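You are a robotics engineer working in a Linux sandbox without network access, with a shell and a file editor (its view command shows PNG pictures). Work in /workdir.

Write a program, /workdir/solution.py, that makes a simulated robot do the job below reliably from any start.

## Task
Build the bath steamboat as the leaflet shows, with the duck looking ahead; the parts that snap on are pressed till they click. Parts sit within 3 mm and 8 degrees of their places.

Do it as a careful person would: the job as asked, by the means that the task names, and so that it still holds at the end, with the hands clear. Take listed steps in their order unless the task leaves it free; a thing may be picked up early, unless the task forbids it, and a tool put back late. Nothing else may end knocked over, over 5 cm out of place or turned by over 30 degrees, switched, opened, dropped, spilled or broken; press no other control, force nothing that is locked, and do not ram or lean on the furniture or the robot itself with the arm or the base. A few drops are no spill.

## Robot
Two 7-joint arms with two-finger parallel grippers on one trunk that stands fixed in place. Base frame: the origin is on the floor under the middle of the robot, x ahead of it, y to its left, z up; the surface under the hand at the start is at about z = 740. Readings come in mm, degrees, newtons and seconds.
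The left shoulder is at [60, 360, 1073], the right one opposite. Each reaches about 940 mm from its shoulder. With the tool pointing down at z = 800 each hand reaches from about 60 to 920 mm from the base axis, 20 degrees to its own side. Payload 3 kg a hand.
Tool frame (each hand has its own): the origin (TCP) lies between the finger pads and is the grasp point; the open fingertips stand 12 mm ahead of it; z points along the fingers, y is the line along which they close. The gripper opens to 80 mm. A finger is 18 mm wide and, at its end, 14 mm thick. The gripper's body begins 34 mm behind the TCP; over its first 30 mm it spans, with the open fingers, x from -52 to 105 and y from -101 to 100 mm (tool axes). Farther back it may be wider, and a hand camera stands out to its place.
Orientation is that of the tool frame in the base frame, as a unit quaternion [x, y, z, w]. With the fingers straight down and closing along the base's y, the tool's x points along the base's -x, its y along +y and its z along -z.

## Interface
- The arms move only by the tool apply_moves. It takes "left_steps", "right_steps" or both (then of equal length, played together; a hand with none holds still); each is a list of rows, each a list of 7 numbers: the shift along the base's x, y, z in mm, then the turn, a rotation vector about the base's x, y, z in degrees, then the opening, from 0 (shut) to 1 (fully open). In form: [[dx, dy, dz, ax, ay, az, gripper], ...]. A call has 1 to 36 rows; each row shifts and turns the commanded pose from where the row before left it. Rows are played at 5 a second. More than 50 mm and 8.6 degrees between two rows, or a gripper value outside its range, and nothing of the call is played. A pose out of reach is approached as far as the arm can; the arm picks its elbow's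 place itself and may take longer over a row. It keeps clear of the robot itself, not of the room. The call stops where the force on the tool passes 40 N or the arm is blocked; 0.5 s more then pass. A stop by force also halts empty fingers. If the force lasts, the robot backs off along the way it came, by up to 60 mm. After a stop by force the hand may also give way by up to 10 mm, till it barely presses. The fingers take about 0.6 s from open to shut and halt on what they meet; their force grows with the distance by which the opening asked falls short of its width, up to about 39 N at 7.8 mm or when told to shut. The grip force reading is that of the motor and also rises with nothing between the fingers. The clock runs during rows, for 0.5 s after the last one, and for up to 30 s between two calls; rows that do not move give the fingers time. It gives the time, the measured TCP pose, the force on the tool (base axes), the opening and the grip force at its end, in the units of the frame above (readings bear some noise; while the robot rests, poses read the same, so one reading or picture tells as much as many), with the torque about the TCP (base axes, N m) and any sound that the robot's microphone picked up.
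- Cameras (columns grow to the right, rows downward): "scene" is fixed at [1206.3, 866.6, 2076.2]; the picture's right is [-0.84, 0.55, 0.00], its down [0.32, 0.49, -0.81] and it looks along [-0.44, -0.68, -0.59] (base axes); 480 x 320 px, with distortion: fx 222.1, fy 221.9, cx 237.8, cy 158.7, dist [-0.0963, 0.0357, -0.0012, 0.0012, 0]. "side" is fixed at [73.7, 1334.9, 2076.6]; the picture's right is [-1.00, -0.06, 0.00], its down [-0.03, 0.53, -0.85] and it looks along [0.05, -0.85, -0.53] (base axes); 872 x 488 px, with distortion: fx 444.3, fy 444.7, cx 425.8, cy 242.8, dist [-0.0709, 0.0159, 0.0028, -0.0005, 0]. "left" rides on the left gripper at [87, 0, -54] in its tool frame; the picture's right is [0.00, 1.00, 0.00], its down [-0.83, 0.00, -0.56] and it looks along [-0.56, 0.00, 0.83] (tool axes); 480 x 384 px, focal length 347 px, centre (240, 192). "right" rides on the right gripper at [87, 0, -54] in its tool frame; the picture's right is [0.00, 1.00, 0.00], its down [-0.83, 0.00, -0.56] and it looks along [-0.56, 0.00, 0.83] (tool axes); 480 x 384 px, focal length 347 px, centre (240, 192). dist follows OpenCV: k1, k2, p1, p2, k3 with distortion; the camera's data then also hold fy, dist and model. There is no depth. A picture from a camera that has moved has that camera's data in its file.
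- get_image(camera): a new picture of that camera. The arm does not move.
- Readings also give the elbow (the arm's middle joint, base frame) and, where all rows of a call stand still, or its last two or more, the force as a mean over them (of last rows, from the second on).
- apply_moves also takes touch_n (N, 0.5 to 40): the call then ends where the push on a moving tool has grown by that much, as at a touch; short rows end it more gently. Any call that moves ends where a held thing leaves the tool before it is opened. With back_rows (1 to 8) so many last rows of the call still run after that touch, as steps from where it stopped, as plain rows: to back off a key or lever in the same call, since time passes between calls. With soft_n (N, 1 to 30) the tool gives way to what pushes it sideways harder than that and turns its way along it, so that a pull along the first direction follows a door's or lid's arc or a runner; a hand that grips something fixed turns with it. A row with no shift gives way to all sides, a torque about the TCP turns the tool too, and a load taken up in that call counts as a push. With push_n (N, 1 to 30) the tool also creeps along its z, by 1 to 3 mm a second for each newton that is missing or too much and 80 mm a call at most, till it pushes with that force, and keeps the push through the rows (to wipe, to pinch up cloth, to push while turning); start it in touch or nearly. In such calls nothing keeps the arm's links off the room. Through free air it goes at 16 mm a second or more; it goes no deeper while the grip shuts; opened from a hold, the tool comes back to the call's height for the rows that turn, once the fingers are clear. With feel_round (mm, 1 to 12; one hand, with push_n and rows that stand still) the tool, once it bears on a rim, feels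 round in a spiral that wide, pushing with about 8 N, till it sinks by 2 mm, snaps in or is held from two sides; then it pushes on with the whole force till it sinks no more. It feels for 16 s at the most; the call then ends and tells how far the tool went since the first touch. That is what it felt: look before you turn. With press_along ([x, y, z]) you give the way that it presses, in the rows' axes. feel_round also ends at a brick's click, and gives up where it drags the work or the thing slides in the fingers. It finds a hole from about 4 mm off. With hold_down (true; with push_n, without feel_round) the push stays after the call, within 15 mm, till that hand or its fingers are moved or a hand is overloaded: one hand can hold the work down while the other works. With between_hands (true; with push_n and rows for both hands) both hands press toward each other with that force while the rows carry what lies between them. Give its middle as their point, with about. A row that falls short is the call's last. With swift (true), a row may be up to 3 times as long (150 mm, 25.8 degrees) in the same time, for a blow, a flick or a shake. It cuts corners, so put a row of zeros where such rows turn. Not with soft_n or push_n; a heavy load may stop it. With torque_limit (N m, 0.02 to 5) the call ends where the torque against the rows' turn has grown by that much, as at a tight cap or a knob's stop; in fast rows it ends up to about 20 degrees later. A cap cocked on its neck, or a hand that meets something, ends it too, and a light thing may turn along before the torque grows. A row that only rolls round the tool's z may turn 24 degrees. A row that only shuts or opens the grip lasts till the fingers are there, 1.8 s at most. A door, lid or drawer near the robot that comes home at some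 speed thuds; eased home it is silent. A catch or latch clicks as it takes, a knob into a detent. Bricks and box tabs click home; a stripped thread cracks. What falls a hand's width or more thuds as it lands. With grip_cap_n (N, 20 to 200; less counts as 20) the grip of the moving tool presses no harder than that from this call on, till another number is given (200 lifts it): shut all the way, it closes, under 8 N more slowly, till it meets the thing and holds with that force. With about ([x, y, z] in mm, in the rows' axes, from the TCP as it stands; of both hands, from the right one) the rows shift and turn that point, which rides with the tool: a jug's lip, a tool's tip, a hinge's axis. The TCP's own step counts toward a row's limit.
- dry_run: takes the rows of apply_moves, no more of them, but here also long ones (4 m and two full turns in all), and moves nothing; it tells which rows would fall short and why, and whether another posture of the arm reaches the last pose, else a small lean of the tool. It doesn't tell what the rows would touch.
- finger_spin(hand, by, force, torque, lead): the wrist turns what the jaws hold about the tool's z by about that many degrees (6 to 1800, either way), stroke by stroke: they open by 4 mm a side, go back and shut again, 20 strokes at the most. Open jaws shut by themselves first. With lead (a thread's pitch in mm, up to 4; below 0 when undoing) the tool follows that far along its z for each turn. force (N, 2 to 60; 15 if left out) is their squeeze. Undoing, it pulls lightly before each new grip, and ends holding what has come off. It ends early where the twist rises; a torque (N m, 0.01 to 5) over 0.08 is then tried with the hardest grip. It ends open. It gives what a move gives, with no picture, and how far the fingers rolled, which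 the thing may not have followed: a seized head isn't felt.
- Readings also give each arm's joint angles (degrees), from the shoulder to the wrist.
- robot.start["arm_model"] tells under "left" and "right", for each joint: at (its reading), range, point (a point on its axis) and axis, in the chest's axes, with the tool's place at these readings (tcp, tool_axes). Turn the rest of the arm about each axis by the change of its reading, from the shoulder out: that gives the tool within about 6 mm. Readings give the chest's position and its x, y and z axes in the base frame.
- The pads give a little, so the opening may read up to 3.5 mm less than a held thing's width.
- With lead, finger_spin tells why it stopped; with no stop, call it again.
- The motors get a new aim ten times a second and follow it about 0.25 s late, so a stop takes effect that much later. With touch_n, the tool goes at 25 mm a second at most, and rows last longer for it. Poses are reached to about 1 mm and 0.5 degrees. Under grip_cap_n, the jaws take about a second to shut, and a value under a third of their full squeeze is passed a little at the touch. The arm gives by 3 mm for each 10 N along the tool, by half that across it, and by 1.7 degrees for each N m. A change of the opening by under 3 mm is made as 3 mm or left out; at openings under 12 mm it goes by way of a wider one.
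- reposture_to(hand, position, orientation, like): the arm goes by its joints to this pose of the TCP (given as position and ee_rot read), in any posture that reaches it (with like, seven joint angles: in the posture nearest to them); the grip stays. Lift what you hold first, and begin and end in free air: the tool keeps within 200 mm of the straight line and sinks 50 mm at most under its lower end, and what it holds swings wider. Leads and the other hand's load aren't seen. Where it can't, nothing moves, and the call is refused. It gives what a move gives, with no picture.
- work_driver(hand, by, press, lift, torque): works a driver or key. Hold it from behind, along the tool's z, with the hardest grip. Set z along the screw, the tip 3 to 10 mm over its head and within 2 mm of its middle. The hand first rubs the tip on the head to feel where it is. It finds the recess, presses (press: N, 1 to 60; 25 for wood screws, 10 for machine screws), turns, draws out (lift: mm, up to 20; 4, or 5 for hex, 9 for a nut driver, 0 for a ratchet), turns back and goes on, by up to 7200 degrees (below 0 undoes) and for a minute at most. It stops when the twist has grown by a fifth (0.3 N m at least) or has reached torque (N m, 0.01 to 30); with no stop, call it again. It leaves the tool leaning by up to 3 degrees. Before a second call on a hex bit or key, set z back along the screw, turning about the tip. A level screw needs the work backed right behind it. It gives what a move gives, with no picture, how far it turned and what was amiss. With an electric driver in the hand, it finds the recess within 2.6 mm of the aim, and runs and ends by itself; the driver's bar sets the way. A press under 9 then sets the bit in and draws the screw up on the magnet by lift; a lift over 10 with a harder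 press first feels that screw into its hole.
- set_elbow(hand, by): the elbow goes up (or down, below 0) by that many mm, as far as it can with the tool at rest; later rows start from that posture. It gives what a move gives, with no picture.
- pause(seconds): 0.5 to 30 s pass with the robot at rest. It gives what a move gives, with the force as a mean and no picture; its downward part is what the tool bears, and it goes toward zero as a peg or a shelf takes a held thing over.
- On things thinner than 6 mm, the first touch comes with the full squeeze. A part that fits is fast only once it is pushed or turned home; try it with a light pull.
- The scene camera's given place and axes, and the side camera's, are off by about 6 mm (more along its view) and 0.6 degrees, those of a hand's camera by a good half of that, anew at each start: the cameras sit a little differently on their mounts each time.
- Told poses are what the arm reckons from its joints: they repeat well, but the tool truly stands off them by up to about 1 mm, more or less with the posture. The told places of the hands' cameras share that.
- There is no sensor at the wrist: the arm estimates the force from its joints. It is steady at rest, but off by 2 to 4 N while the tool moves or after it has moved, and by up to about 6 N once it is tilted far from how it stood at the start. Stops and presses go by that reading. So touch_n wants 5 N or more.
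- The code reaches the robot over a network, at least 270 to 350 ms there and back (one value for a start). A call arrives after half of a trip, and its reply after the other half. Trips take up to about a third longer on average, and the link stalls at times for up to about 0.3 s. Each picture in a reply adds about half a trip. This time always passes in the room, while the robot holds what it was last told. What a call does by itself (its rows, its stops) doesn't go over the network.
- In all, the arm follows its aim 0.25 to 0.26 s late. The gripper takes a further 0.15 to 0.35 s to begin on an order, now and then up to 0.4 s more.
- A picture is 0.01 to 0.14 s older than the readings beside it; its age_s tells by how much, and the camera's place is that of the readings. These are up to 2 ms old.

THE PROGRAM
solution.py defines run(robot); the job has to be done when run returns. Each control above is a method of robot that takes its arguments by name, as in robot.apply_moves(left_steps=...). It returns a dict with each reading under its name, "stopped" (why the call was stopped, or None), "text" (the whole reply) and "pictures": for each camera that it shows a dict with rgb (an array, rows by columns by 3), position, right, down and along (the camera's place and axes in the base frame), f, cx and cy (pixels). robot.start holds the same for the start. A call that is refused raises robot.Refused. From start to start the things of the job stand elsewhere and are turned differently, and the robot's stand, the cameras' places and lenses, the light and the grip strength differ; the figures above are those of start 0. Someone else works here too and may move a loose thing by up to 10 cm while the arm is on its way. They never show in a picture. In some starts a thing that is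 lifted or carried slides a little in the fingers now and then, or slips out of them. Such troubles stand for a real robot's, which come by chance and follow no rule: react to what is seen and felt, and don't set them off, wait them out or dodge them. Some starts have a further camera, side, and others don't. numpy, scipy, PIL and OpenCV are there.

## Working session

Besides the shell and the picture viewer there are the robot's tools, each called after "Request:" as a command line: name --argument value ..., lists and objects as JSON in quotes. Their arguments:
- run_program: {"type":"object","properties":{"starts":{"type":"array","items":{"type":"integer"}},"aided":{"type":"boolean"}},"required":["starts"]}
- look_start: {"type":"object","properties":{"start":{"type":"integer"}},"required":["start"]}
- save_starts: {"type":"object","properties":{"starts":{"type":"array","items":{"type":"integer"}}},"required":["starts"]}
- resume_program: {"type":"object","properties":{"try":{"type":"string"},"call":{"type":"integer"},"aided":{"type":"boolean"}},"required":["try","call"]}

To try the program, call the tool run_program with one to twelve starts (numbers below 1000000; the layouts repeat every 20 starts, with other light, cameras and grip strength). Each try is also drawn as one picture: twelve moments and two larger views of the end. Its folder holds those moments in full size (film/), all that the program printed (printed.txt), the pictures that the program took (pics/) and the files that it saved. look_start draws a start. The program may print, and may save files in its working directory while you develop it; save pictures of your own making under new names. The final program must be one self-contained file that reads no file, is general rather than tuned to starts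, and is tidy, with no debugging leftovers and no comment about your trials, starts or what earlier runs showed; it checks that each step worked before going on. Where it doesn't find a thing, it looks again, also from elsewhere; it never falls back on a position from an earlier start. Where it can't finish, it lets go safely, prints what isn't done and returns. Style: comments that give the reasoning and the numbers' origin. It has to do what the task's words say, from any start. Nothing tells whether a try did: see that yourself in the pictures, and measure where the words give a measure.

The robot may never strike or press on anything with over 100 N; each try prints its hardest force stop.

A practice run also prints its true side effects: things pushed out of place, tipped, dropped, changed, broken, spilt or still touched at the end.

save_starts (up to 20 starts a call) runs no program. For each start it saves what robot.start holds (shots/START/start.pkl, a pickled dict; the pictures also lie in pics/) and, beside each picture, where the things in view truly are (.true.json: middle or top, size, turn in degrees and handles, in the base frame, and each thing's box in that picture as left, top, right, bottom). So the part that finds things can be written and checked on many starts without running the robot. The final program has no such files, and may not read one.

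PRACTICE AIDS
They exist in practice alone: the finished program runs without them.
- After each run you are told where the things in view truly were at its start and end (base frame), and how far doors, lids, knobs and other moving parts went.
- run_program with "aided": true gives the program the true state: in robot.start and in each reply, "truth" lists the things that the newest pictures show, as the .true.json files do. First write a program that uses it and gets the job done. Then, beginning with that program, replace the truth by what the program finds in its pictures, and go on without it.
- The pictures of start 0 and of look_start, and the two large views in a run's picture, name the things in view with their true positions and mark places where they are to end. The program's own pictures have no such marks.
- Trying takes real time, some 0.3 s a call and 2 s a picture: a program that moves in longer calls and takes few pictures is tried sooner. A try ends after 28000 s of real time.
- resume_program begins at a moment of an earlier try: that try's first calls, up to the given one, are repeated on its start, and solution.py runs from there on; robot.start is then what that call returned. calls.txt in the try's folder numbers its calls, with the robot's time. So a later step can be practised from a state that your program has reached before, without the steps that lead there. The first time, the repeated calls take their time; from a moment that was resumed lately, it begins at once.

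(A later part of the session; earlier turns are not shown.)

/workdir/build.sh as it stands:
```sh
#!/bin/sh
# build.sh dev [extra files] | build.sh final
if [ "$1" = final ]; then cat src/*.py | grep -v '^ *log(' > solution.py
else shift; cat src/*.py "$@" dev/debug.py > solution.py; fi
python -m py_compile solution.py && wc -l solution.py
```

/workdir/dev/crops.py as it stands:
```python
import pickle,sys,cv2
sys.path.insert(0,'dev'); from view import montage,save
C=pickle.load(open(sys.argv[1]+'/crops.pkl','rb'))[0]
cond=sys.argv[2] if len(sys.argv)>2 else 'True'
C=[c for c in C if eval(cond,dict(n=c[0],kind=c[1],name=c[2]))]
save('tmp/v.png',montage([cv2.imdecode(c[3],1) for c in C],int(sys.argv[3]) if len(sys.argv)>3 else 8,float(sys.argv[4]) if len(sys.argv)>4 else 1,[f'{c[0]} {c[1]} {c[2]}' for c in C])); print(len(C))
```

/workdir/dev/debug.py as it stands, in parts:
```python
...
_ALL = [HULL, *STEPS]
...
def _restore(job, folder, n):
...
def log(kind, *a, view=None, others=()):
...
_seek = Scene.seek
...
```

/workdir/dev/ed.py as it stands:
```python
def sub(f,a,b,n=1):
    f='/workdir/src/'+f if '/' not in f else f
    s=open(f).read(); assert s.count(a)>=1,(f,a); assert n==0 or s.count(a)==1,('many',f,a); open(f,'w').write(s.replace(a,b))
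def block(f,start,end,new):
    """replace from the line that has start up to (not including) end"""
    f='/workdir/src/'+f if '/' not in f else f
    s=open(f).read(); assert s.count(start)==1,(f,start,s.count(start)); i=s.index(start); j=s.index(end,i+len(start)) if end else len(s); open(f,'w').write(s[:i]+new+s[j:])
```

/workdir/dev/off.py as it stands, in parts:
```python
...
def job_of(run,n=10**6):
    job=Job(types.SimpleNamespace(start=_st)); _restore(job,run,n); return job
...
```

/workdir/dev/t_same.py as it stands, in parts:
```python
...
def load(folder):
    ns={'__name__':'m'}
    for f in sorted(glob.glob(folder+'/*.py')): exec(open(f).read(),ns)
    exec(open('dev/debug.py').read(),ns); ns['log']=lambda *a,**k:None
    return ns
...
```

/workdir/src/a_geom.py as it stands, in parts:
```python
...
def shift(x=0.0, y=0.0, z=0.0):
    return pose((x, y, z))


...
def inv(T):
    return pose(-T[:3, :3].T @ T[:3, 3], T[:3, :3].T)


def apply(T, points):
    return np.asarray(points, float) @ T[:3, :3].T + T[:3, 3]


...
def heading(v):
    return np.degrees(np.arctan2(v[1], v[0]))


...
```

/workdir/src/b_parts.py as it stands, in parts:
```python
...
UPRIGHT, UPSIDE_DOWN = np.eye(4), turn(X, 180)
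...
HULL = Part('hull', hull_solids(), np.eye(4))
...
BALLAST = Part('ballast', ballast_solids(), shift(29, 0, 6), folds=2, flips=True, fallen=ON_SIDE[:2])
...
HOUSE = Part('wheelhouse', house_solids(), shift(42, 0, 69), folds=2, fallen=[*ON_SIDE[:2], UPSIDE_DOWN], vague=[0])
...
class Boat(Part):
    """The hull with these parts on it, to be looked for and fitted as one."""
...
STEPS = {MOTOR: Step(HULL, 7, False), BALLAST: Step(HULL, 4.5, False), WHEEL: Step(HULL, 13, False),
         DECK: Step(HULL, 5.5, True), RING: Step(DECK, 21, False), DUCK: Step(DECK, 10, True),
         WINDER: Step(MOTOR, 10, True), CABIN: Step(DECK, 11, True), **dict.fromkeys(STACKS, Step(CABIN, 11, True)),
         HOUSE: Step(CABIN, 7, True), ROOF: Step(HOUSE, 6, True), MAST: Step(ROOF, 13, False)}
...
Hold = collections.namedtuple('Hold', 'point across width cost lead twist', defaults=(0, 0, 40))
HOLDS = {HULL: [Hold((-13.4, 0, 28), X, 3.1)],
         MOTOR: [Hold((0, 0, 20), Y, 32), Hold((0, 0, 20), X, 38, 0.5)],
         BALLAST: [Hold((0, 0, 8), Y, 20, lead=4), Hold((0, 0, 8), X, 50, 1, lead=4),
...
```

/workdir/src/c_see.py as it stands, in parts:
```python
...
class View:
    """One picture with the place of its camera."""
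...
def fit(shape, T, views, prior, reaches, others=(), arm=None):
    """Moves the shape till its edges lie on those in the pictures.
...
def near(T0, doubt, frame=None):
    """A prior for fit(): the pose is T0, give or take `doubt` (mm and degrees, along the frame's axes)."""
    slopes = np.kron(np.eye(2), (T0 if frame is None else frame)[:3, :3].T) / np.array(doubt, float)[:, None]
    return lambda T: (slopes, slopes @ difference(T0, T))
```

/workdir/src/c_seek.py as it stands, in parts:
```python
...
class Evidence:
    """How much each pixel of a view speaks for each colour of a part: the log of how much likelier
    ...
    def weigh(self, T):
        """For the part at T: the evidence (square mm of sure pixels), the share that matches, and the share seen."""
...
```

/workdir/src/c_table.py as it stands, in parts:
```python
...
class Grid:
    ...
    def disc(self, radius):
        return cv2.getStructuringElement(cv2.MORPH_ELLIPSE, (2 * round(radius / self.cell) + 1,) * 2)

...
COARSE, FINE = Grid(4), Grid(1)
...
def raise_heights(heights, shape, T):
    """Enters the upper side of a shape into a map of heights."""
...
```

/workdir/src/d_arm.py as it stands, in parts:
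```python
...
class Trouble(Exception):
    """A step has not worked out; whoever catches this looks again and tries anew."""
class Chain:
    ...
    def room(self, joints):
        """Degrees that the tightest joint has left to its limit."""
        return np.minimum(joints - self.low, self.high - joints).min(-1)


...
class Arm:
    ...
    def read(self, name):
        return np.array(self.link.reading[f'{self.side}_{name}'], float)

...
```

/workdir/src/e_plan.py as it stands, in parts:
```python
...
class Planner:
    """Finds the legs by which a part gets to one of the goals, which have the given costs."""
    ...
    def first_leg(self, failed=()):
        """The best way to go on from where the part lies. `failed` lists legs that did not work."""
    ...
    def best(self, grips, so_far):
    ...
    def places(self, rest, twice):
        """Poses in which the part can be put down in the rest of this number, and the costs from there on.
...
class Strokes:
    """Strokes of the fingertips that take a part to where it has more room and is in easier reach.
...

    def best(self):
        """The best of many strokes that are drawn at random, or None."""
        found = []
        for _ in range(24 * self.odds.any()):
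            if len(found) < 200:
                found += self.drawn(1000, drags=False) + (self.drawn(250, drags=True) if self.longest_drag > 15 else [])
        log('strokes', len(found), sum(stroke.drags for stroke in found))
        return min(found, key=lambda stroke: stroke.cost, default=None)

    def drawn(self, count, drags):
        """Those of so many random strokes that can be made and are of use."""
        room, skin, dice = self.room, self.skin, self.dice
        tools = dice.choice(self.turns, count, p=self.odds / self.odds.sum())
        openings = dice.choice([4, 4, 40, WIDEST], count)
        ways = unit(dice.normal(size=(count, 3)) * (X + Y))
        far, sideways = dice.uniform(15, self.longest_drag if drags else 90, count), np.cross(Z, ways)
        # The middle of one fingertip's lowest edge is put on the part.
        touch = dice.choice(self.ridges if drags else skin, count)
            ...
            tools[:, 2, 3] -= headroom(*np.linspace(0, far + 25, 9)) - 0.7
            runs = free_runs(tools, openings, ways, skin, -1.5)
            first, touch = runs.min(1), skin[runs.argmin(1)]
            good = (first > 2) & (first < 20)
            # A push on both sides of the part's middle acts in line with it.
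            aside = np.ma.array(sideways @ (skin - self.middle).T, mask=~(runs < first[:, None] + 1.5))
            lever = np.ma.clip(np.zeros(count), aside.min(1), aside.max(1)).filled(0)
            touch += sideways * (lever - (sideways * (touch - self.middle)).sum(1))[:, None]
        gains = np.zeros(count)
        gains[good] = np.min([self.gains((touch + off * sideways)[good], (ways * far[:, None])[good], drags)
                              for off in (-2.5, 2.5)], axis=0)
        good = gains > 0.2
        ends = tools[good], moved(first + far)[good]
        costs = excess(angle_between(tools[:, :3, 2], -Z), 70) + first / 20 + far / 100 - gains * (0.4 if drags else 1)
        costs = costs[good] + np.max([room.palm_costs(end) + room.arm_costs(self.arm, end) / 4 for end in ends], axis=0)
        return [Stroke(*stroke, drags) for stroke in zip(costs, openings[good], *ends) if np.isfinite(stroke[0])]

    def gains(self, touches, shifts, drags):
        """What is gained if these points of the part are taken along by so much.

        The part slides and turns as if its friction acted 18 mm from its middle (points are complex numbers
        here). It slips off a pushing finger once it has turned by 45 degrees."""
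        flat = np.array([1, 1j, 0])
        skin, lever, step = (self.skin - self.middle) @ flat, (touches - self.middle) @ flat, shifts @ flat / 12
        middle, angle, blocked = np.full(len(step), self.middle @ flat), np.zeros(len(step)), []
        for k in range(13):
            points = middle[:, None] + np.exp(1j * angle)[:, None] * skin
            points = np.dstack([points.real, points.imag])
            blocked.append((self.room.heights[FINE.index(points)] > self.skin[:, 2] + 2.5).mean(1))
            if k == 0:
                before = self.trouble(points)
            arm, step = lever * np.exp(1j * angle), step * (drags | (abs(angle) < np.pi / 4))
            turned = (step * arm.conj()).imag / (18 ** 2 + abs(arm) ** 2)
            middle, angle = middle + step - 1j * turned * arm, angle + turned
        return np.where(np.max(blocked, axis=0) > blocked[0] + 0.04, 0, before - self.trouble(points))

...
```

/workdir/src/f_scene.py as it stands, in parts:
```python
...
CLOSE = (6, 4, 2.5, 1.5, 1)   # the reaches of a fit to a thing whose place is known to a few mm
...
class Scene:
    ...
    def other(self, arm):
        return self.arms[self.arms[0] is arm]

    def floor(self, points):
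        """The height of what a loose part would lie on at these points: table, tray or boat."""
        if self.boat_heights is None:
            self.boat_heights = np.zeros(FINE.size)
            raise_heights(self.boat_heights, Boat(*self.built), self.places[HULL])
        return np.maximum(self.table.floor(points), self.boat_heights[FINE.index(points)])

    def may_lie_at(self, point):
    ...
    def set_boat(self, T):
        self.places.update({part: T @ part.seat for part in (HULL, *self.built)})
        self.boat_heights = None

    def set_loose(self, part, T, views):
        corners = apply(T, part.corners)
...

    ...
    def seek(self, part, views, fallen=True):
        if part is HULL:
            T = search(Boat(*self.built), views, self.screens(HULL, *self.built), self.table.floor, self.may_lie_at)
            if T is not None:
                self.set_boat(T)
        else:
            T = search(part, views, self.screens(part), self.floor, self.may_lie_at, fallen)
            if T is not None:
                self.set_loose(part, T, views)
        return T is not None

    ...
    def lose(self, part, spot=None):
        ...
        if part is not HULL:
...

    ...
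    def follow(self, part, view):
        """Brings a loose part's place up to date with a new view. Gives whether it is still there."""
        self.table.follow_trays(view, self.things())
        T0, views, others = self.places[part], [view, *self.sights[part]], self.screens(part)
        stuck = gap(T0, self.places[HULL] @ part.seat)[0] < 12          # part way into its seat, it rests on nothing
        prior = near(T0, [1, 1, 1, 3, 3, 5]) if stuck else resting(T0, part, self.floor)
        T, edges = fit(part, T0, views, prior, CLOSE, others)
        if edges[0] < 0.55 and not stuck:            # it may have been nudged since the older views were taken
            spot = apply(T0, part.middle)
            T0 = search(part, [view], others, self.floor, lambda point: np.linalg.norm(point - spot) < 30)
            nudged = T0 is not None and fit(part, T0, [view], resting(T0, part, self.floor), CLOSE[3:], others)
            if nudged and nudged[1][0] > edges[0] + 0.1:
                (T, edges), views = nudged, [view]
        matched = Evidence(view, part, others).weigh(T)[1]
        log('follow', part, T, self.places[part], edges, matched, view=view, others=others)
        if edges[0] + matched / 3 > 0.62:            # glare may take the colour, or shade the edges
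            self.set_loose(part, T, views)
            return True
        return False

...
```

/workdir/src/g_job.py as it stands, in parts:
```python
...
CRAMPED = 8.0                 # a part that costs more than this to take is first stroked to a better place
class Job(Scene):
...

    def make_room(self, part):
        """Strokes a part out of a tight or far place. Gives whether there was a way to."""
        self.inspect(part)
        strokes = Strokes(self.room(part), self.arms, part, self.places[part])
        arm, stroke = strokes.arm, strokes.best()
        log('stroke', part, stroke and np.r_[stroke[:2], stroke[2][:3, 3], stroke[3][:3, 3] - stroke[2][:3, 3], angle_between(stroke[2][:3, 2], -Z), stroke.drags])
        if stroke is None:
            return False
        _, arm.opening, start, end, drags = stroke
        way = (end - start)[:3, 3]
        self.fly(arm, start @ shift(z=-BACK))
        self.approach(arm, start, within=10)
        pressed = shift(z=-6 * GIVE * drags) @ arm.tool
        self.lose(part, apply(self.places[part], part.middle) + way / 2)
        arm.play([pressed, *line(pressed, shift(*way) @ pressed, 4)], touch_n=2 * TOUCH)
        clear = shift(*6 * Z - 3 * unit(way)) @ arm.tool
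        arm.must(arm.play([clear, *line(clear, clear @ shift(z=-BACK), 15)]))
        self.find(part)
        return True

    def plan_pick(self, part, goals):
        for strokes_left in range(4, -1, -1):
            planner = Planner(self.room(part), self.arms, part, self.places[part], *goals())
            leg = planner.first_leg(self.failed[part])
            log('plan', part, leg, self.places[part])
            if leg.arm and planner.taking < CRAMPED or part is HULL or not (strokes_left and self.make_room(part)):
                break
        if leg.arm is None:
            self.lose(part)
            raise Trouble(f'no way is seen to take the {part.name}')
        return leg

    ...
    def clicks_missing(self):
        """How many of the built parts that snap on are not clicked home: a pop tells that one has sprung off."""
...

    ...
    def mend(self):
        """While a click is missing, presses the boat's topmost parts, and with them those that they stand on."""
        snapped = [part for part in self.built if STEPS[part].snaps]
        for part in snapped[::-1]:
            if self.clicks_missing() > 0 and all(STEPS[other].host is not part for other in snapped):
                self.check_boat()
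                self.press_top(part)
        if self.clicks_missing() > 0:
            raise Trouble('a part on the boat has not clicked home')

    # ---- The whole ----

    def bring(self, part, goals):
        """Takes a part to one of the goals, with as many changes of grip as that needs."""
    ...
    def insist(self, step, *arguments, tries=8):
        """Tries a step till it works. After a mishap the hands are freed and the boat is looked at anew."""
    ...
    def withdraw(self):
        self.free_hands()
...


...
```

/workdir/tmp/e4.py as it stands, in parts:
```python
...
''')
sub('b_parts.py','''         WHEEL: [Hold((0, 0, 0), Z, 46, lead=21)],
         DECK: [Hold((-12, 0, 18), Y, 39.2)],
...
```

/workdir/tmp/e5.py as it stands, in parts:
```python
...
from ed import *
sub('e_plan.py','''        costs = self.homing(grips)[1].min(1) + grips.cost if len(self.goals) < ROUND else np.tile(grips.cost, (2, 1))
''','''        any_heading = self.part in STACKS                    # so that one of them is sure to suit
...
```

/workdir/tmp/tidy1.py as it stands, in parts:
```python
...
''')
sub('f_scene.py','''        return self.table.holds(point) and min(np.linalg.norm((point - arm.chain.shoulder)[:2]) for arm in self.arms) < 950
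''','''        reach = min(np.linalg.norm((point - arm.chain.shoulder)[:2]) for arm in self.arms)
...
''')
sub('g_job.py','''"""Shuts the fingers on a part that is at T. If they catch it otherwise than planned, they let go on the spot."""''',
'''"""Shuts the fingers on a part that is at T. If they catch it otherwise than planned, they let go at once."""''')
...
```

View /workdir/tmp/v.png

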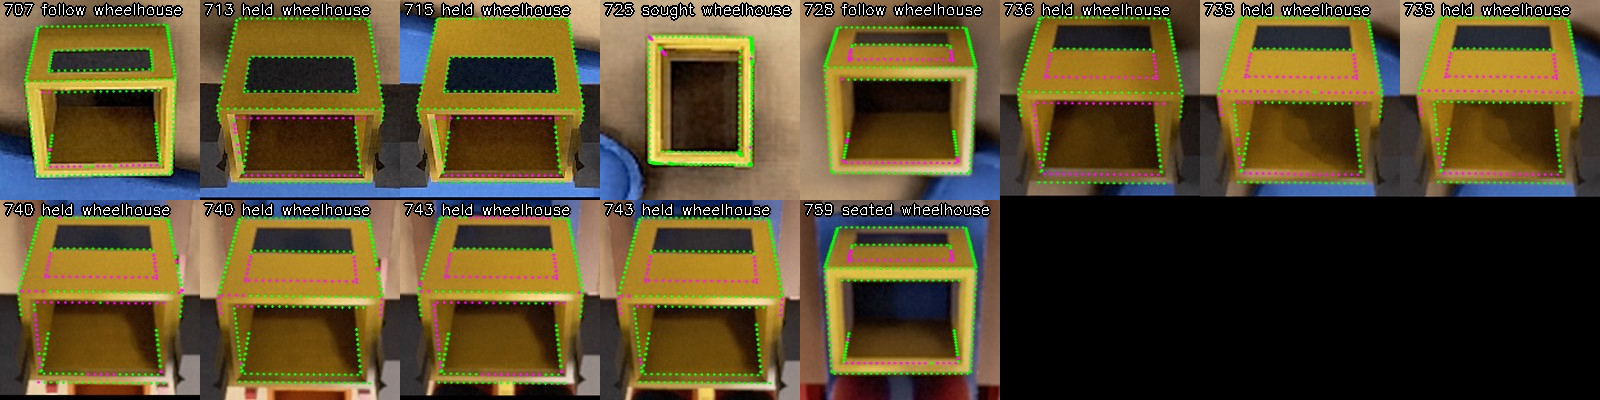

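```bash
cd /workdir && mkdir -p bak/v8 && cp src/*.py bak/v8/ && cat > tmp/e1.py <<'EOF'
import sys; sys.path.insert(0,'dev')
from ed import *
sub('f_scene.py', """            raise_heights(self.boat_heights, Boat(*self.built), self.places[HULL])
""", """            raise_heights(self.boat_heights, Boat(*self.built), self.places[HULL])
            self.boat_heights = cv2.erode(self.boat_heights, FINE.disc(4))          # nothing lies on a thin wall
""")
block('f_scene.py', "        matched = Evidence(view, part, others).weigh(T)[1]\n", "            self.set_loose(part, T, views)\n", """        evidence = Evidence(view, part, others)
        matched = evidence.weigh(T)[1]
        if part is HOUSE and part in self.lost:      # it may have fallen upside down, which only its windows tell
            T0 = T @ shift(*part.middle) @ UPSIDE_DOWN @ shift(*-part.middle)
            over = fit(part, T0, views, near(T0, [2] * 6), CLOSE[2:], others)
            log('over', edges[0] * 100, matched * 100, over[1][0] * 100, evidence.weigh(over[0])[1] * 100)
            if over[1][0] + evidence.weigh(over[0])[1] > edges[0] + matched + 0.05:
                T, edges = over
        log('follow', part, T, self.places[part], edges, matched, view=view, others=others)
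        # Glare may take the colour, or shade the edges. Steel may take on the colour of what it mirrors.
        if edges[0] + matched / 3 > 0.62 or part is BALLAST and edges[0] > 0.53:
""")
sub('g_job.py', """        if self.clicks_missing() > 0:
            raise Trouble('a part on the boat has not clicked home')
""", """        if self.clicks_missing() > 0:
            if not self.link.heard['pop']:           # then it is the newest part, which is taken off and put on anew
                self.lose(self.built.pop())
                self.set_boat(self.places[HULL])
            raise Trouble('a part on the boat has not clicked home')
""")
sub('b_parts.py', "MOTOR: [Hold((0, 0, 20), Y, 32), Hold((0, 0, 20), X, 38, 0.5)],", "MOTOR: [Hold((0, 0, 20), Y, 32), Hold((0, 0, 20), X, 38, 0.5), Hold((0, 0, 31), None, 11.6, 2)],")
sub('e_plan.py', '''    def best(self):
        """The best of many strokes that are drawn at random, or None."""
        found = []
        for _ in range(24 * self.odds.any()):
            if len(found) < 200:
                found += self.drawn(1000, drags=False) + (self.drawn(250, drags=True) if self.longest_drag > 15 else [])
''', '''    def best(self, least_gain):
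        """The best of many strokes that are drawn at random, or None."""
        found = []
        for _ in range(24 * self.odds.any()):
            if len(found) < 200:
                found += self.drawn(1000, least_gain, drags=False)
                found += self.drawn(250, least_gain, drags=True) if self.longest_drag > 15 else []
''')
sub('e_plan.py', "    def drawn(self, count, drags):", "    def drawn(self, count, least_gain, drags):")
sub('e_plan.py', "        gains = np.zeros(count)\n", "        gains = np.full(count, -np.inf)\n")
sub('e_plan.py', "        good = gains > 0.2\n", "        good = gains > least_gain\n")
sub('e_plan.py', "blocked[0] + 0.04, 0, before", "blocked[0] + 0.04, -np.inf, before")
sub('g_job.py', '''    def make_room(self, part):
        """Strokes a part out of a tight or far place. Gives whether there was a way to."""''', '''    def make_room(self, part, must):
        """Strokes a part to a better place or, if it must be moved, to any other. Gives whether there was a way to."""''')
sub('g_job.py', "arm, stroke = strokes.arm, strokes.best()", "arm, stroke = strokes.arm, strokes.best(0.2) or (strokes.best(-1) if must else None)")
sub('g_job.py', """            if leg.arm and planner.taking < CRAMPED or part is HULL or not (strokes_left and self.make_room(part)):
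                break
""", """            easy = leg.arm and planner.taking < CRAMPED
            if easy or part is HULL or not strokes_left or not self.make_room(part, must=leg.arm is None):
                break
""")
EOF
python tmp/e1.py && grep -n '.\{121,\}' src/*.py | grep -v ': *log('; grep -n -i "ballast" runs/029_start22/log.txt | cut -c1-170 | head -24
```

```text
58:112  305s plan ballast l home c1.3 w20 tilt0 tw0 at [550. 332. 740.] real 354s
61:114  312s follow ballast l [-1.2  1.1 -0.3  0.3 -0.4 -0.1] e [55 62 65] m74 | err [-0.3 -1.   0.1] yaw 0 tilt 0/0
64:120  322s held ballast l [ 0.4 -0.5 -0.2  0.1  0.2 -0.5] e [60] m0 | err [-1.7 -1.5  0.2] yaw 1 tilt 0/0
65:122  325s held ballast l [ 0.1  0.  -0.1  0.  -0.   0.1] e [59] m0 | err [-1.2 -1.  -0.1] yaw 1 tilt 0/0
66:122  325s plan ballast l home c0.8 w20 tilt0 tw0 at [548. 333. 781.] real 370s
67:123  330s DROP ballast [617.6  -9.9 839. ]
68:125  334s TROUBLE the ballast has slipped out of the finge
70:131  349s sought ballast r [0. 0. 0. 0. 0. 0.] e [64] m0 | err [-1.1 -1.6 26.4] yaw 3 tilt 0/180
71:131  349s found ballast [590.9 -22.6 772.4] [0. 0. 1.] 1
72:131  349s plan ballast l home c0.9 w20 tilt0 tw0 at [591. -23. 772.] real 394s
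75:134  362s follow ballast l [ 0.3 -0.4  0.8 -0.4 -0.1 -0.7] e [41 63] m96 | err [-0.8 -2.  27.3] yaw 2 tilt 0/180
80:147  394s sought ballast r [0. 0. 0. 0. 0. 0.] e [54] m0 | err [1.5 0.1 2.8] yaw 4 tilt 1/180
81:147  394s found ballast [593.6 -20.9 748.8] [ 0. -0.  1.] 1
82:147  394s plan ballast NONE [593.6 -20.9 748.8] [ 0. -0.  1.]
85:149  398s follow ballast r [-1.   0.7 -2.7  0.3  0.3 -3.6] e [68 71] m63 | err [0.6 0.8 0.1] yaw -0 tilt 1/180
87:149  398s stroke ballast 
88:149  398s TROUBLE no way is seen to take the ballast
90:154  416s sought ballast r [0. 0. 0. 0. 0. 0.] e [60] m0 | err [1.4 0.6 0.2] yaw 4 tilt 0/180
91:154  416s found ballast [593.4 -20.4 746.2] [ 0. -0.  1.] 1
92:154  416s plan ballast NONE [593.4 -20.4 746.2] [ 0. -0.  1.]
95:156  420s follow ballast r [-3.3  0.7 13.9 -0.1  0.7 -3.4] e [61 64] m62 | err [-1.9  1.3 14. ] yaw 1 tilt 0/180
97:156  420s stroke ballast [  0.    4.  590.  -19.3 790.4  25.5   4.9   0.   12.8   1. ]
99:164  452s sought ballast r [0. 0. 0. 0. 0. 0.] e [70] m0 | err [-0.6 -0.2  7.1] yaw -0 tilt 0/180
100:164  452s found ballast [591.4 -21.3 753.1] [-0.  0.  1.] 1
```

```bash
cd /workdir && export OPENBLAS_NUM_THREADS=1 && cat > tmp/t22.py <<'EOF'
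exec(open('dev/off.py').read())
import time
job=job_of('runs/029_start22',150)
H=job.places[HULL]; print(H[:3,3], heading(H[:3,0]), [p.name for p in job.built])
S=pickle.load(open('runs/029_start22/seeks.pkl','rb'))
for s in S[:6]:
    arm=job.arms[s['side']=='right']
    v=View(dict(rgb=cv2.imdecode(s['png'],1),right=s['told'][:3,0],down=s['told'][:3,1],along=s['told'][:3,2],position=s['told'][:3,3],f=s['f'],cx=s['centre'][0]+.5,cy=s['centre'][1]+.5),arm,s['opening'])
    part=_ALL[s['part']]
    if part is not BALLAST: continue
    job.places.pop(part,None)
    ok=_seek(job,part,[v]); t=[t for t in s['truth'] if t['name']=='ballast bar']
    print(s['n'],ok, apply(job.places[part],part.middle)-t[0]['centre'] if ok and t else None, (inv(H)@job.places[part])[:3,3] if ok else None)
T=job.places[BALLAST]
def plan(T):
    job.places[BALLAST]=T
    P=Planner(job.room(BALLAST),job.arms,BALLAST,T,H@BALLAST.seat@BALLAST.twins); leg=P.first_leg(); return leg,P
T=shift(z=746-T[2,3])@T
for k in range(4):
    leg,P=plan(T); print((inv(H)@T)[:3,3], leg.cost, leg.kind, P.taking)
    if leg.arm and P.taking<8: break
    t0=time.time(); st=Strokes(job.room(BALLAST),job.arms,BALLAST,T); s=st.best(0.2) or st.best(-1)
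    print(time.time()-t0, s and (s.cost,s.opening,s.drags,(s.end-s.start)[:3,3]@H[:3,:3]))
    if not s: break
    T=shift(*(s.end-s.start)[:3,3]*0.8)@T
EOF
python tmp/t22.py
```

```text
[620.   -1.9 740.1] -89.32924670817694 ['motor']
131 True [0.6 0.8 0.4] [ 18.  -27.6   6.3]
147 True [0.7 0.6 0.4] [ 18.1 -27.5   6.3]
154 True [1.2 0.5 0.4] [ 18.2 -27.    6.3]
164 True [0.4 0.5 0.4] [ 18.3 -27.8   6.3]
175 True [-0.5 -1.5  0. ] [ 20.3 -28.7   5.9]
[ 20.3 -28.7   5.9] inf None inf
    strokes 42 42
9.268518209457397 (np.float64(-0.06183226932560948), np.float64(80.0), True, array([ 1.9, 23.8, -0. ]))
[21.8 -9.7  5.9] inf None inf
    strokes 0 0
    strokes 87 75
21.106365442276 (np.float64(0.246741951046842), np.float64(4.0), True, array([17.9, -4.5, -0. ]))
[ 36.1 -13.3   5.8] 7.6407062024122645 table 2.8000336125884813
```

```bash
cd /workdir && ls dev; sed -n 720,728p runs/029_start20/calls.txt | cut -c1-150
```

```text
ba.py
base.py
bias.py
crop.py
crops.py
data.py
dbg2.py
dbg_plan.py
debug.py
dimfit.py
drop.py
e1.py
e10.py
e2.py
e3.py
e4.py
e5.py
e6.py
e7.py
e8.py
e9.py
ed.py
fit1.py
fit2.py
joints.py
lg.py
maps.py
o2.py
off.py
ortho.py
p1.py
per.py
pmodels.py
refind.py
stable.py
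stats.py
sum.py
t2.py
t3.py
t_eyes.py
t_fallen.py
t_flag.py
t_plan.py
t_same.py
t_stroke.py
t_survey.py
t_tray.py
t_turn.py
view.py
xarm.py
720 1655.1 s apply_moves
721 1660.6 s apply_moves
722 1660.9 s get_image
723 1666.3 s apply_moves
724 1671.7 s apply_moves
725 1671.9 s get_image
726 1679.4 s apply_moves
727 1685.5 s apply_moves
728 1685.8 s get_image
```

```bash
cd /workdir && cat > dev/res.py <<'EOF'


# ---- development only: go on from a saved state ----
def run(robot):
    job = Job(robot)
    _restore(job, '/workdir/runs/029_start20', 704)
    job.link.heard['snap'] = sum(STEPS[p].snaps for p in job.built)
    job.lose(HOUSE, np.array([597., -144, 760]))
    for part in STEPS:
        job.insist(job.add, part)
    job.withdraw()
EOF
./build.sh dev dev/res.py; cp runs/029_start20/states.pkl tmp/; ls runs/029_start20/*.pkl
```

```text
2519 solution.py
runs/029_start20/crops.pkl
runs/029_start20/joints.pkl
runs/029_start20/seeks.pkl
runs/029_start20/states.pkl
runs/029_start20/table.pkl
```

Request:
resume_program --try "029_start20" --call 721 --aided true

```text
start 20: the program ran to its end; ended at 2014 s after 164 calls; force stops 0; side effects: none; picture: runs/030_start20/film.png
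truly, at the start (base frame, mm): boat hull middle [740.0, -13.0, 760.0], turned 79.0 degrees; ballast bar middle [710.0, 370.0, 752.0], turned -90.0 degrees; clockwork motor middle [710.0, 285.0, 767.0], turned -90.0 degrees; paddle wheel middle [780.0, 374.0, 770.0], turned -90.0 degrees; flag mast middle [854.0, -368.0, 750.0], turned 14.0 degrees; life ring middle [740.0, -267.0, 749.0], turned 9.0 degrees; wing winder middle [598.0, 97.0, 746.0], turned -55.0 degrees; boat deck middle [637.0, 302.0, 759.0], turned -90.0 degrees; boat cabin middle [790.0, 227.0, 764.0], turned -76.0 degrees; smokestack middle [846.0, -130.0, 749.0], turned -148.0 degrees; smokestack middle [838.0, -204.0, 753.0], turned -6.0 degrees; wheelhouse middle [554.0, -249.0, 754.0], turned 16.0 degrees; wheelhouse roof middle [752.0, -348.0, 756.0], turned 127.0 degrees; duck captain middle [679.0, -297.0, 756.0], turned -46.0 degrees; boat tray middle [715.0, -285.0, 749.0], turned -90.0 degrees; boat fittings tray middle [715.0, 305.0, 746.0], turned -90.0 degrees
truly, at the end (base frame, mm): boat hull middle [668.0, -21.0, 760.0], turned -136.0 degrees; ballast bar middle [647.0, -40.0, 754.0], turned 44.0 degrees; clockwork motor middle [700.0, 10.0, 769.0], turned 44.0 degrees; paddle wheel middle [743.0, 54.0, 770.0], turned -136.0 degrees; flag mast middle [646.0, -42.0, 877.0], turned -136.0 degrees; life ring middle [605.0, -81.0, 784.0], turned 44.0 degrees; wing winder middle [700.0, 10.0, 796.0], turned 44.0 degrees; boat deck middle [631.0, -57.0, 785.0], turned -136.0 degrees; boat cabin middle [651.0, -37.0, 800.0], turned -136.0 degrees; smokestack middle [674.0, -31.0, 831.0], turned -136.0 degrees; smokestack middle [657.0, -14.0, 831.0], turned -36.0 degrees; wheelhouse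 middle [638.0, -50.0, 823.0], turned 44.0 degrees; wheelhouse roof middle [638.0, -50.0, 843.0], turned -136.0 degrees; duck captain middle [604.0, -83.0, 811.0], turned -136.0 degrees
truly, parts that move: brown carton left bottom flap turns from 90 (shut) to 0 (open) degrees: 0 at the start, 0 to 0 on the way, 0 at the end
```

```bash
cd /workdir && cut -c1-170 runs/030_start20/log.txt | grep -v -E " (boat|host|tray|held|approach|close) " | head -50
```

```text
  3 1671s sought wheelhouse r [0. 0. 0. 0. 0. 0.] e [76] m0 
  3 1671s found wheelhouse [ 559.7 -148.   740.2] [-0.  0.  1.] 1
  3 1671s plan wheelhouse l home c0.4 w34 tilt7 tw0 at [ 560. -148.  740.] real 1701s
  6 1685s over 61.283236585882484 66.2676013731536 68.15465179341318 82.33215828252033
  6 1685s follow wheelhouse l [  -0.6    1.6    1.5   73.2 -164.3    1. ] e [68 75] m66 
  6 1685s plan wheelhouse l hand c8.4 w28 tilt15 tw6 at [ 559. -146.  769.] real 1713s
  8 1692s over 68.08266985511551 70.62086843667443 62.77039252554179 56.35415438286163
  8 1692s follow wheelhouse l [ 0.9 -0.4 -1.4  0.1  0.4 -0.2] e [68 68 76] m71 
  8 1692s plan wheelhouse l hand c9.7 w28 tilt52 tw13 at [ 560. -147.  768.] real 1722s
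 11 1702s over 68.41595597174268 85.78962834587124 65.32752667432318 74.4144022921016
 11 1702s follow wheelhouse l [ 0.1 -0.3  1.1 -0.1  0.  -0. ] e [68 68 68 76] m86 
 19 1715s plan wheelhouse l hand c4.4 w28 tilt52 tw11 at [ 562. -146.  809.] real 1744s
 24 1733s hand wheelhouse r [-0.4 -1.6  1.3 -1.3  0.5  5.1] e [64 69] m0 | err [ 0.7 -0.1  0.9] yaw 6 tilt 78/80
 27 1736s hand wheelhouse r [-0.4 -1.1  1.  -0.1 -1.1 -0.3] e [65 68] m0 | err [0.7 0.5 0.7] yaw 0 tilt 80/80
 35 1754s plan wheelhouse r home c0.0 w34 tilt81 tw1 at [ 669. -224.  855.] real 1802s
 45 1774s peck wheelhouse 5.2 [0.2 0.1 1.1]
 50 1780s press wheelhouse 5.1 [-0.7 -0.6  4.5] False 0
 57 1789s peck wheelhouse 5.7 [0.1 0.5 1.4]
 62 1795s press wheelhouse 5.6 [0.5 0.5 4.6] False 0
 66 1800s peck wheelhouse 5.2 [-1.6  0.6  2.2]
 71 1806s    heard snap
 72 1808s press wheelhouse 3.7 [-0.1  2.1  4. ] True -1
 75 1812s seated wheelhouse r [-0.1 -0.1  0.2 -0.1 -0.1 -0. ] e [72] m0 | err [ 0.5 -0.3  0.3] yaw -1 tilt 0/0
 75 1812s plan roof r home c0.6 w42 tilt0 tw0 at [ 752. -348.  744.] real 1904s
 78 1821s follow roof r [ 1.4 -0.8 -0.9 -0.2 -0.  -0.2] e [70] m95 | err [ 1.3 -1.1 -1. ] yaw -0 tilt 0/0
 86 1833s plan roof r home c0.5 w42 tilt0 tw0 at [ 753. -350.  784.] real 1923s
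 95 1849s peck roof 1.2 [0.  1.  2.1]
101 1856s    heard snap
102 1858s press roof 0.1 [0.9 1.1 3.1] True -1
105 1862s seated roof r [ 1.1  1.  -1.8  0.4 -1.2 -0.4] e [67] m0 | err [ 1.1  1.2 -1.6] yaw -0 tilt 1/0
105 1862s plan mast r table c16.0 w70 tilt15 tw6 at [ 856. -332.  748.] real 1973s
107 1874s follow mast r [0.9 0.7 0.3 0.5 3.  0.7] e [73] m76 | err [0.5 0.3 0.1] yaw 0 tilt 95/95
115 1887s plan mast r table c8.3 w70 tilt12 tw1 at [ 856. -331.  789.] real 2001s
119 1907s put mast [ 0.3 -0.6 -1.2 -0.1 -0.2  0.2]
122 1911s follow mast r [  4.2   1.6   2.5   5.3 -19.1   8.6] e [67] m77 | err [-2.5 -0.9  7.6] yaw 6 tilt 95/95
122 1911s plan mast r hand c3.5 w13 tilt5 tw0 at [ 689. -350.  753.] real 2036s
124 1926s follow mast r [  2.8   0.6  -8.6 -16.2  48.9  -4.5] e [67] m88 | err [ 0.2 -0.3 -0.6] yaw 0 tilt 95/95
124 1926s plan mast r hand c4.1 w13 tilt10 tw0 at [ 689. -350.  753.] real 2056s
126 1938s follow mast r [ 0.2  0.  -0.1 -0.9 -0.3 -0. ] e [67 67] m84 | err [ 0.5 -0.3 -0.2] yaw 0 tilt 96/95
137 1953s plan mast r hand c3.0 w13 tilt10 tw0 at [ 689. -350.  793.] real 2079s
142 1968s hand mast l [ 0.4  0.6 -0.   0.3  0.4  0.1] e [65 70] m0 | err [1.  0.4 0.2] yaw 1 tilt 37/37
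145 1972s hand mast l [ 0.3  0.6  0.1  0.3  0.1 -0.2] e [64 69] m0 | err [ 0.9 -0.5  0.3] yaw 1 tilt 37/37
153 1989s plan mast l home c0.0 w6 tilt37 tw0 at [ 660. -256.  834.] real 2125s
155 1994s flag 276.78864 0
157 1997s flag 247.45837 0
159 2001s peck mast 1.3 [-1.3  0.8  3.4]
159 2001s press mast 1.3 [-1.3  0.8  3.4] True 0
162 2006s seated mast l [ 1.8  2.2  1.4 -3.3  2.7 -0.2] e [65] m0 | err [1.  1.5 0.4] yaw -0 tilt 4/3
164 2014s END real 2151.906016111374 cpu 57.800786045 MB 426
```

```bash
cd /workdir && awk '$1>=24 && $1<=75' runs/030_start20/log.txt | cut -c1-170; python dev/crops.py runs/030_start20 "name=='wheelhouse' and n>20" 8
```

```text
 24 1733s hand wheelhouse r [-0.4 -1.6  1.3 -1.3  0.5  5.1] e [64 69] m0 | err [ 0.7 -0.1  0.9] yaw 6 tilt 78/80
 27 1736s hand wheelhouse r [-0.4 -1.1  1.  -0.1 -1.1 -0.3] e [65 68] m0 | err [0.7 0.5 0.7] yaw 0 tilt 80/80
 29 1740s approach [ 0.  -0.9 -0.6 -0.2  0.1 -0. ] 
 30 1742s close 33.3 34.0
 35 1754s held wheelhouse r [ 0.1 -0.1 -0.6  0.4  0.3 -0.3] e [64] m0 | err [ 1.1 -0.7  0.3] yaw -0 tilt 80/80
 35 1754s plan wheelhouse r home c0.0 w34 tilt81 tw1 at [ 669. -224.  855.] real 1802s
 38 1764s held wheelhouse r [-0.1 -0.   1.5 -0.1  0.4  0.3] e [60] m0 | err [-0.6 -1.   1.8] yaw 0 tilt 0/1
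 38 1764s boat boat r [ 0.1 -0.7  0.   0.3  0.1 -0.4] e [71] m0 | err [ 0.1 -0.4 -0. ] yaw -0 tilt 0/0
 38 1764s host cabin r [-0.  -0.   0.1 -0.  -0.  -0.1] e [74] m0 | err [ 0.1 -0.5 -0.5] yaw -0 tilt 0/0
 40 1767s held wheelhouse r [-0.  -0.1  1.4 -0.1  0.3  0.3] e [59] m0 | err [-0.5 -0.8  2.1] yaw 0 tilt 0/1
 40 1767s boat boat r [ 0.4 -0.3 -0.4  0.1  0.1  0. ] e [70] m0 | err [ 0.4 -0.5 -0.4] yaw -0 tilt 0/0
 40 1767s host cabin r [-0.1 -0.   0.1 -0.  -0.   0.1] e [73] m0 | err [ 0.3 -0.4 -0.8] yaw -0 tilt 0/0
 45 1774s peck wheelhouse 5.2 [0.2 0.1 1.1]
 50 1780s press wheelhouse 5.1 [-0.7 -0.6  4.5] False 0
 52 1782s held wheelhouse r [-0.  -0.1  1.4 -0.1  0.4  0.3] e [59] m0 | err [-0.5 -1.8  1.2] yaw 0 tilt 0/1
 52 1782s boat boat r [ 1.8  0.9 -0.9 -0.   0.2 -0.1] e [69] m0 | err [ 0.  -0.6 -0.8] yaw -0 tilt 0/0
 52 1782s host cabin r [-0.1 -0.   0.1  0.  -0.   0.1] e [72] m0 | err [ 1.  -0.5 -1.2] yaw -0 tilt 0/0
 57 1789s peck wheelhouse 5.7 [0.1 0.5 1.4]
 62 1795s press wheelhouse 5.6 [0.5 0.5 4.6] False 0
 64 1797s held wheelhouse r [-0.  -0.   1.4 -0.1  0.5  0.3] e [58] m0 | err [-0.6 -1.7  1.1] yaw -0 tilt 0/1
 64 1797s boat boat r [ 2.   1.7 -0.4  0.1 -0.1 -0.1] e [67] m0 | err [ 1.   0.2 -0.4] yaw -1 tilt 0/0
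 64 1797s host cabin r [-0.1  0.1  0.  -0.   0.   0.3] e [66] m0 | err [ 0.8  0.3 -0.9] yaw -0 tilt 0/0
 66 1800s peck wheelhouse 5.2 [-1.6  0.6  2.2]
 71 1806s    heard snap
 72 1808s press wheelhouse 3.7 [-0.1  2.1  4. ] True -1
 75 1812s boat boat r [ 0.6  0.1  0.4  0.1 -0.1 -0.1] e [68] m0 | err [ 0.7 -0.6  0.4] yaw 0 tilt 0/0
 75 1812s seated wheelhouse r [-0.1 -0.1  0.2 -0.1 -0.1 -0. ] e [72] m0 | err [ 0.5 -0.3  0.3] yaw -1 tilt 0/0
 75 1812s plan roof r home c0.6 w42 tilt0 tw0 at [ 752. -348.  744.] real 1904s
11
```

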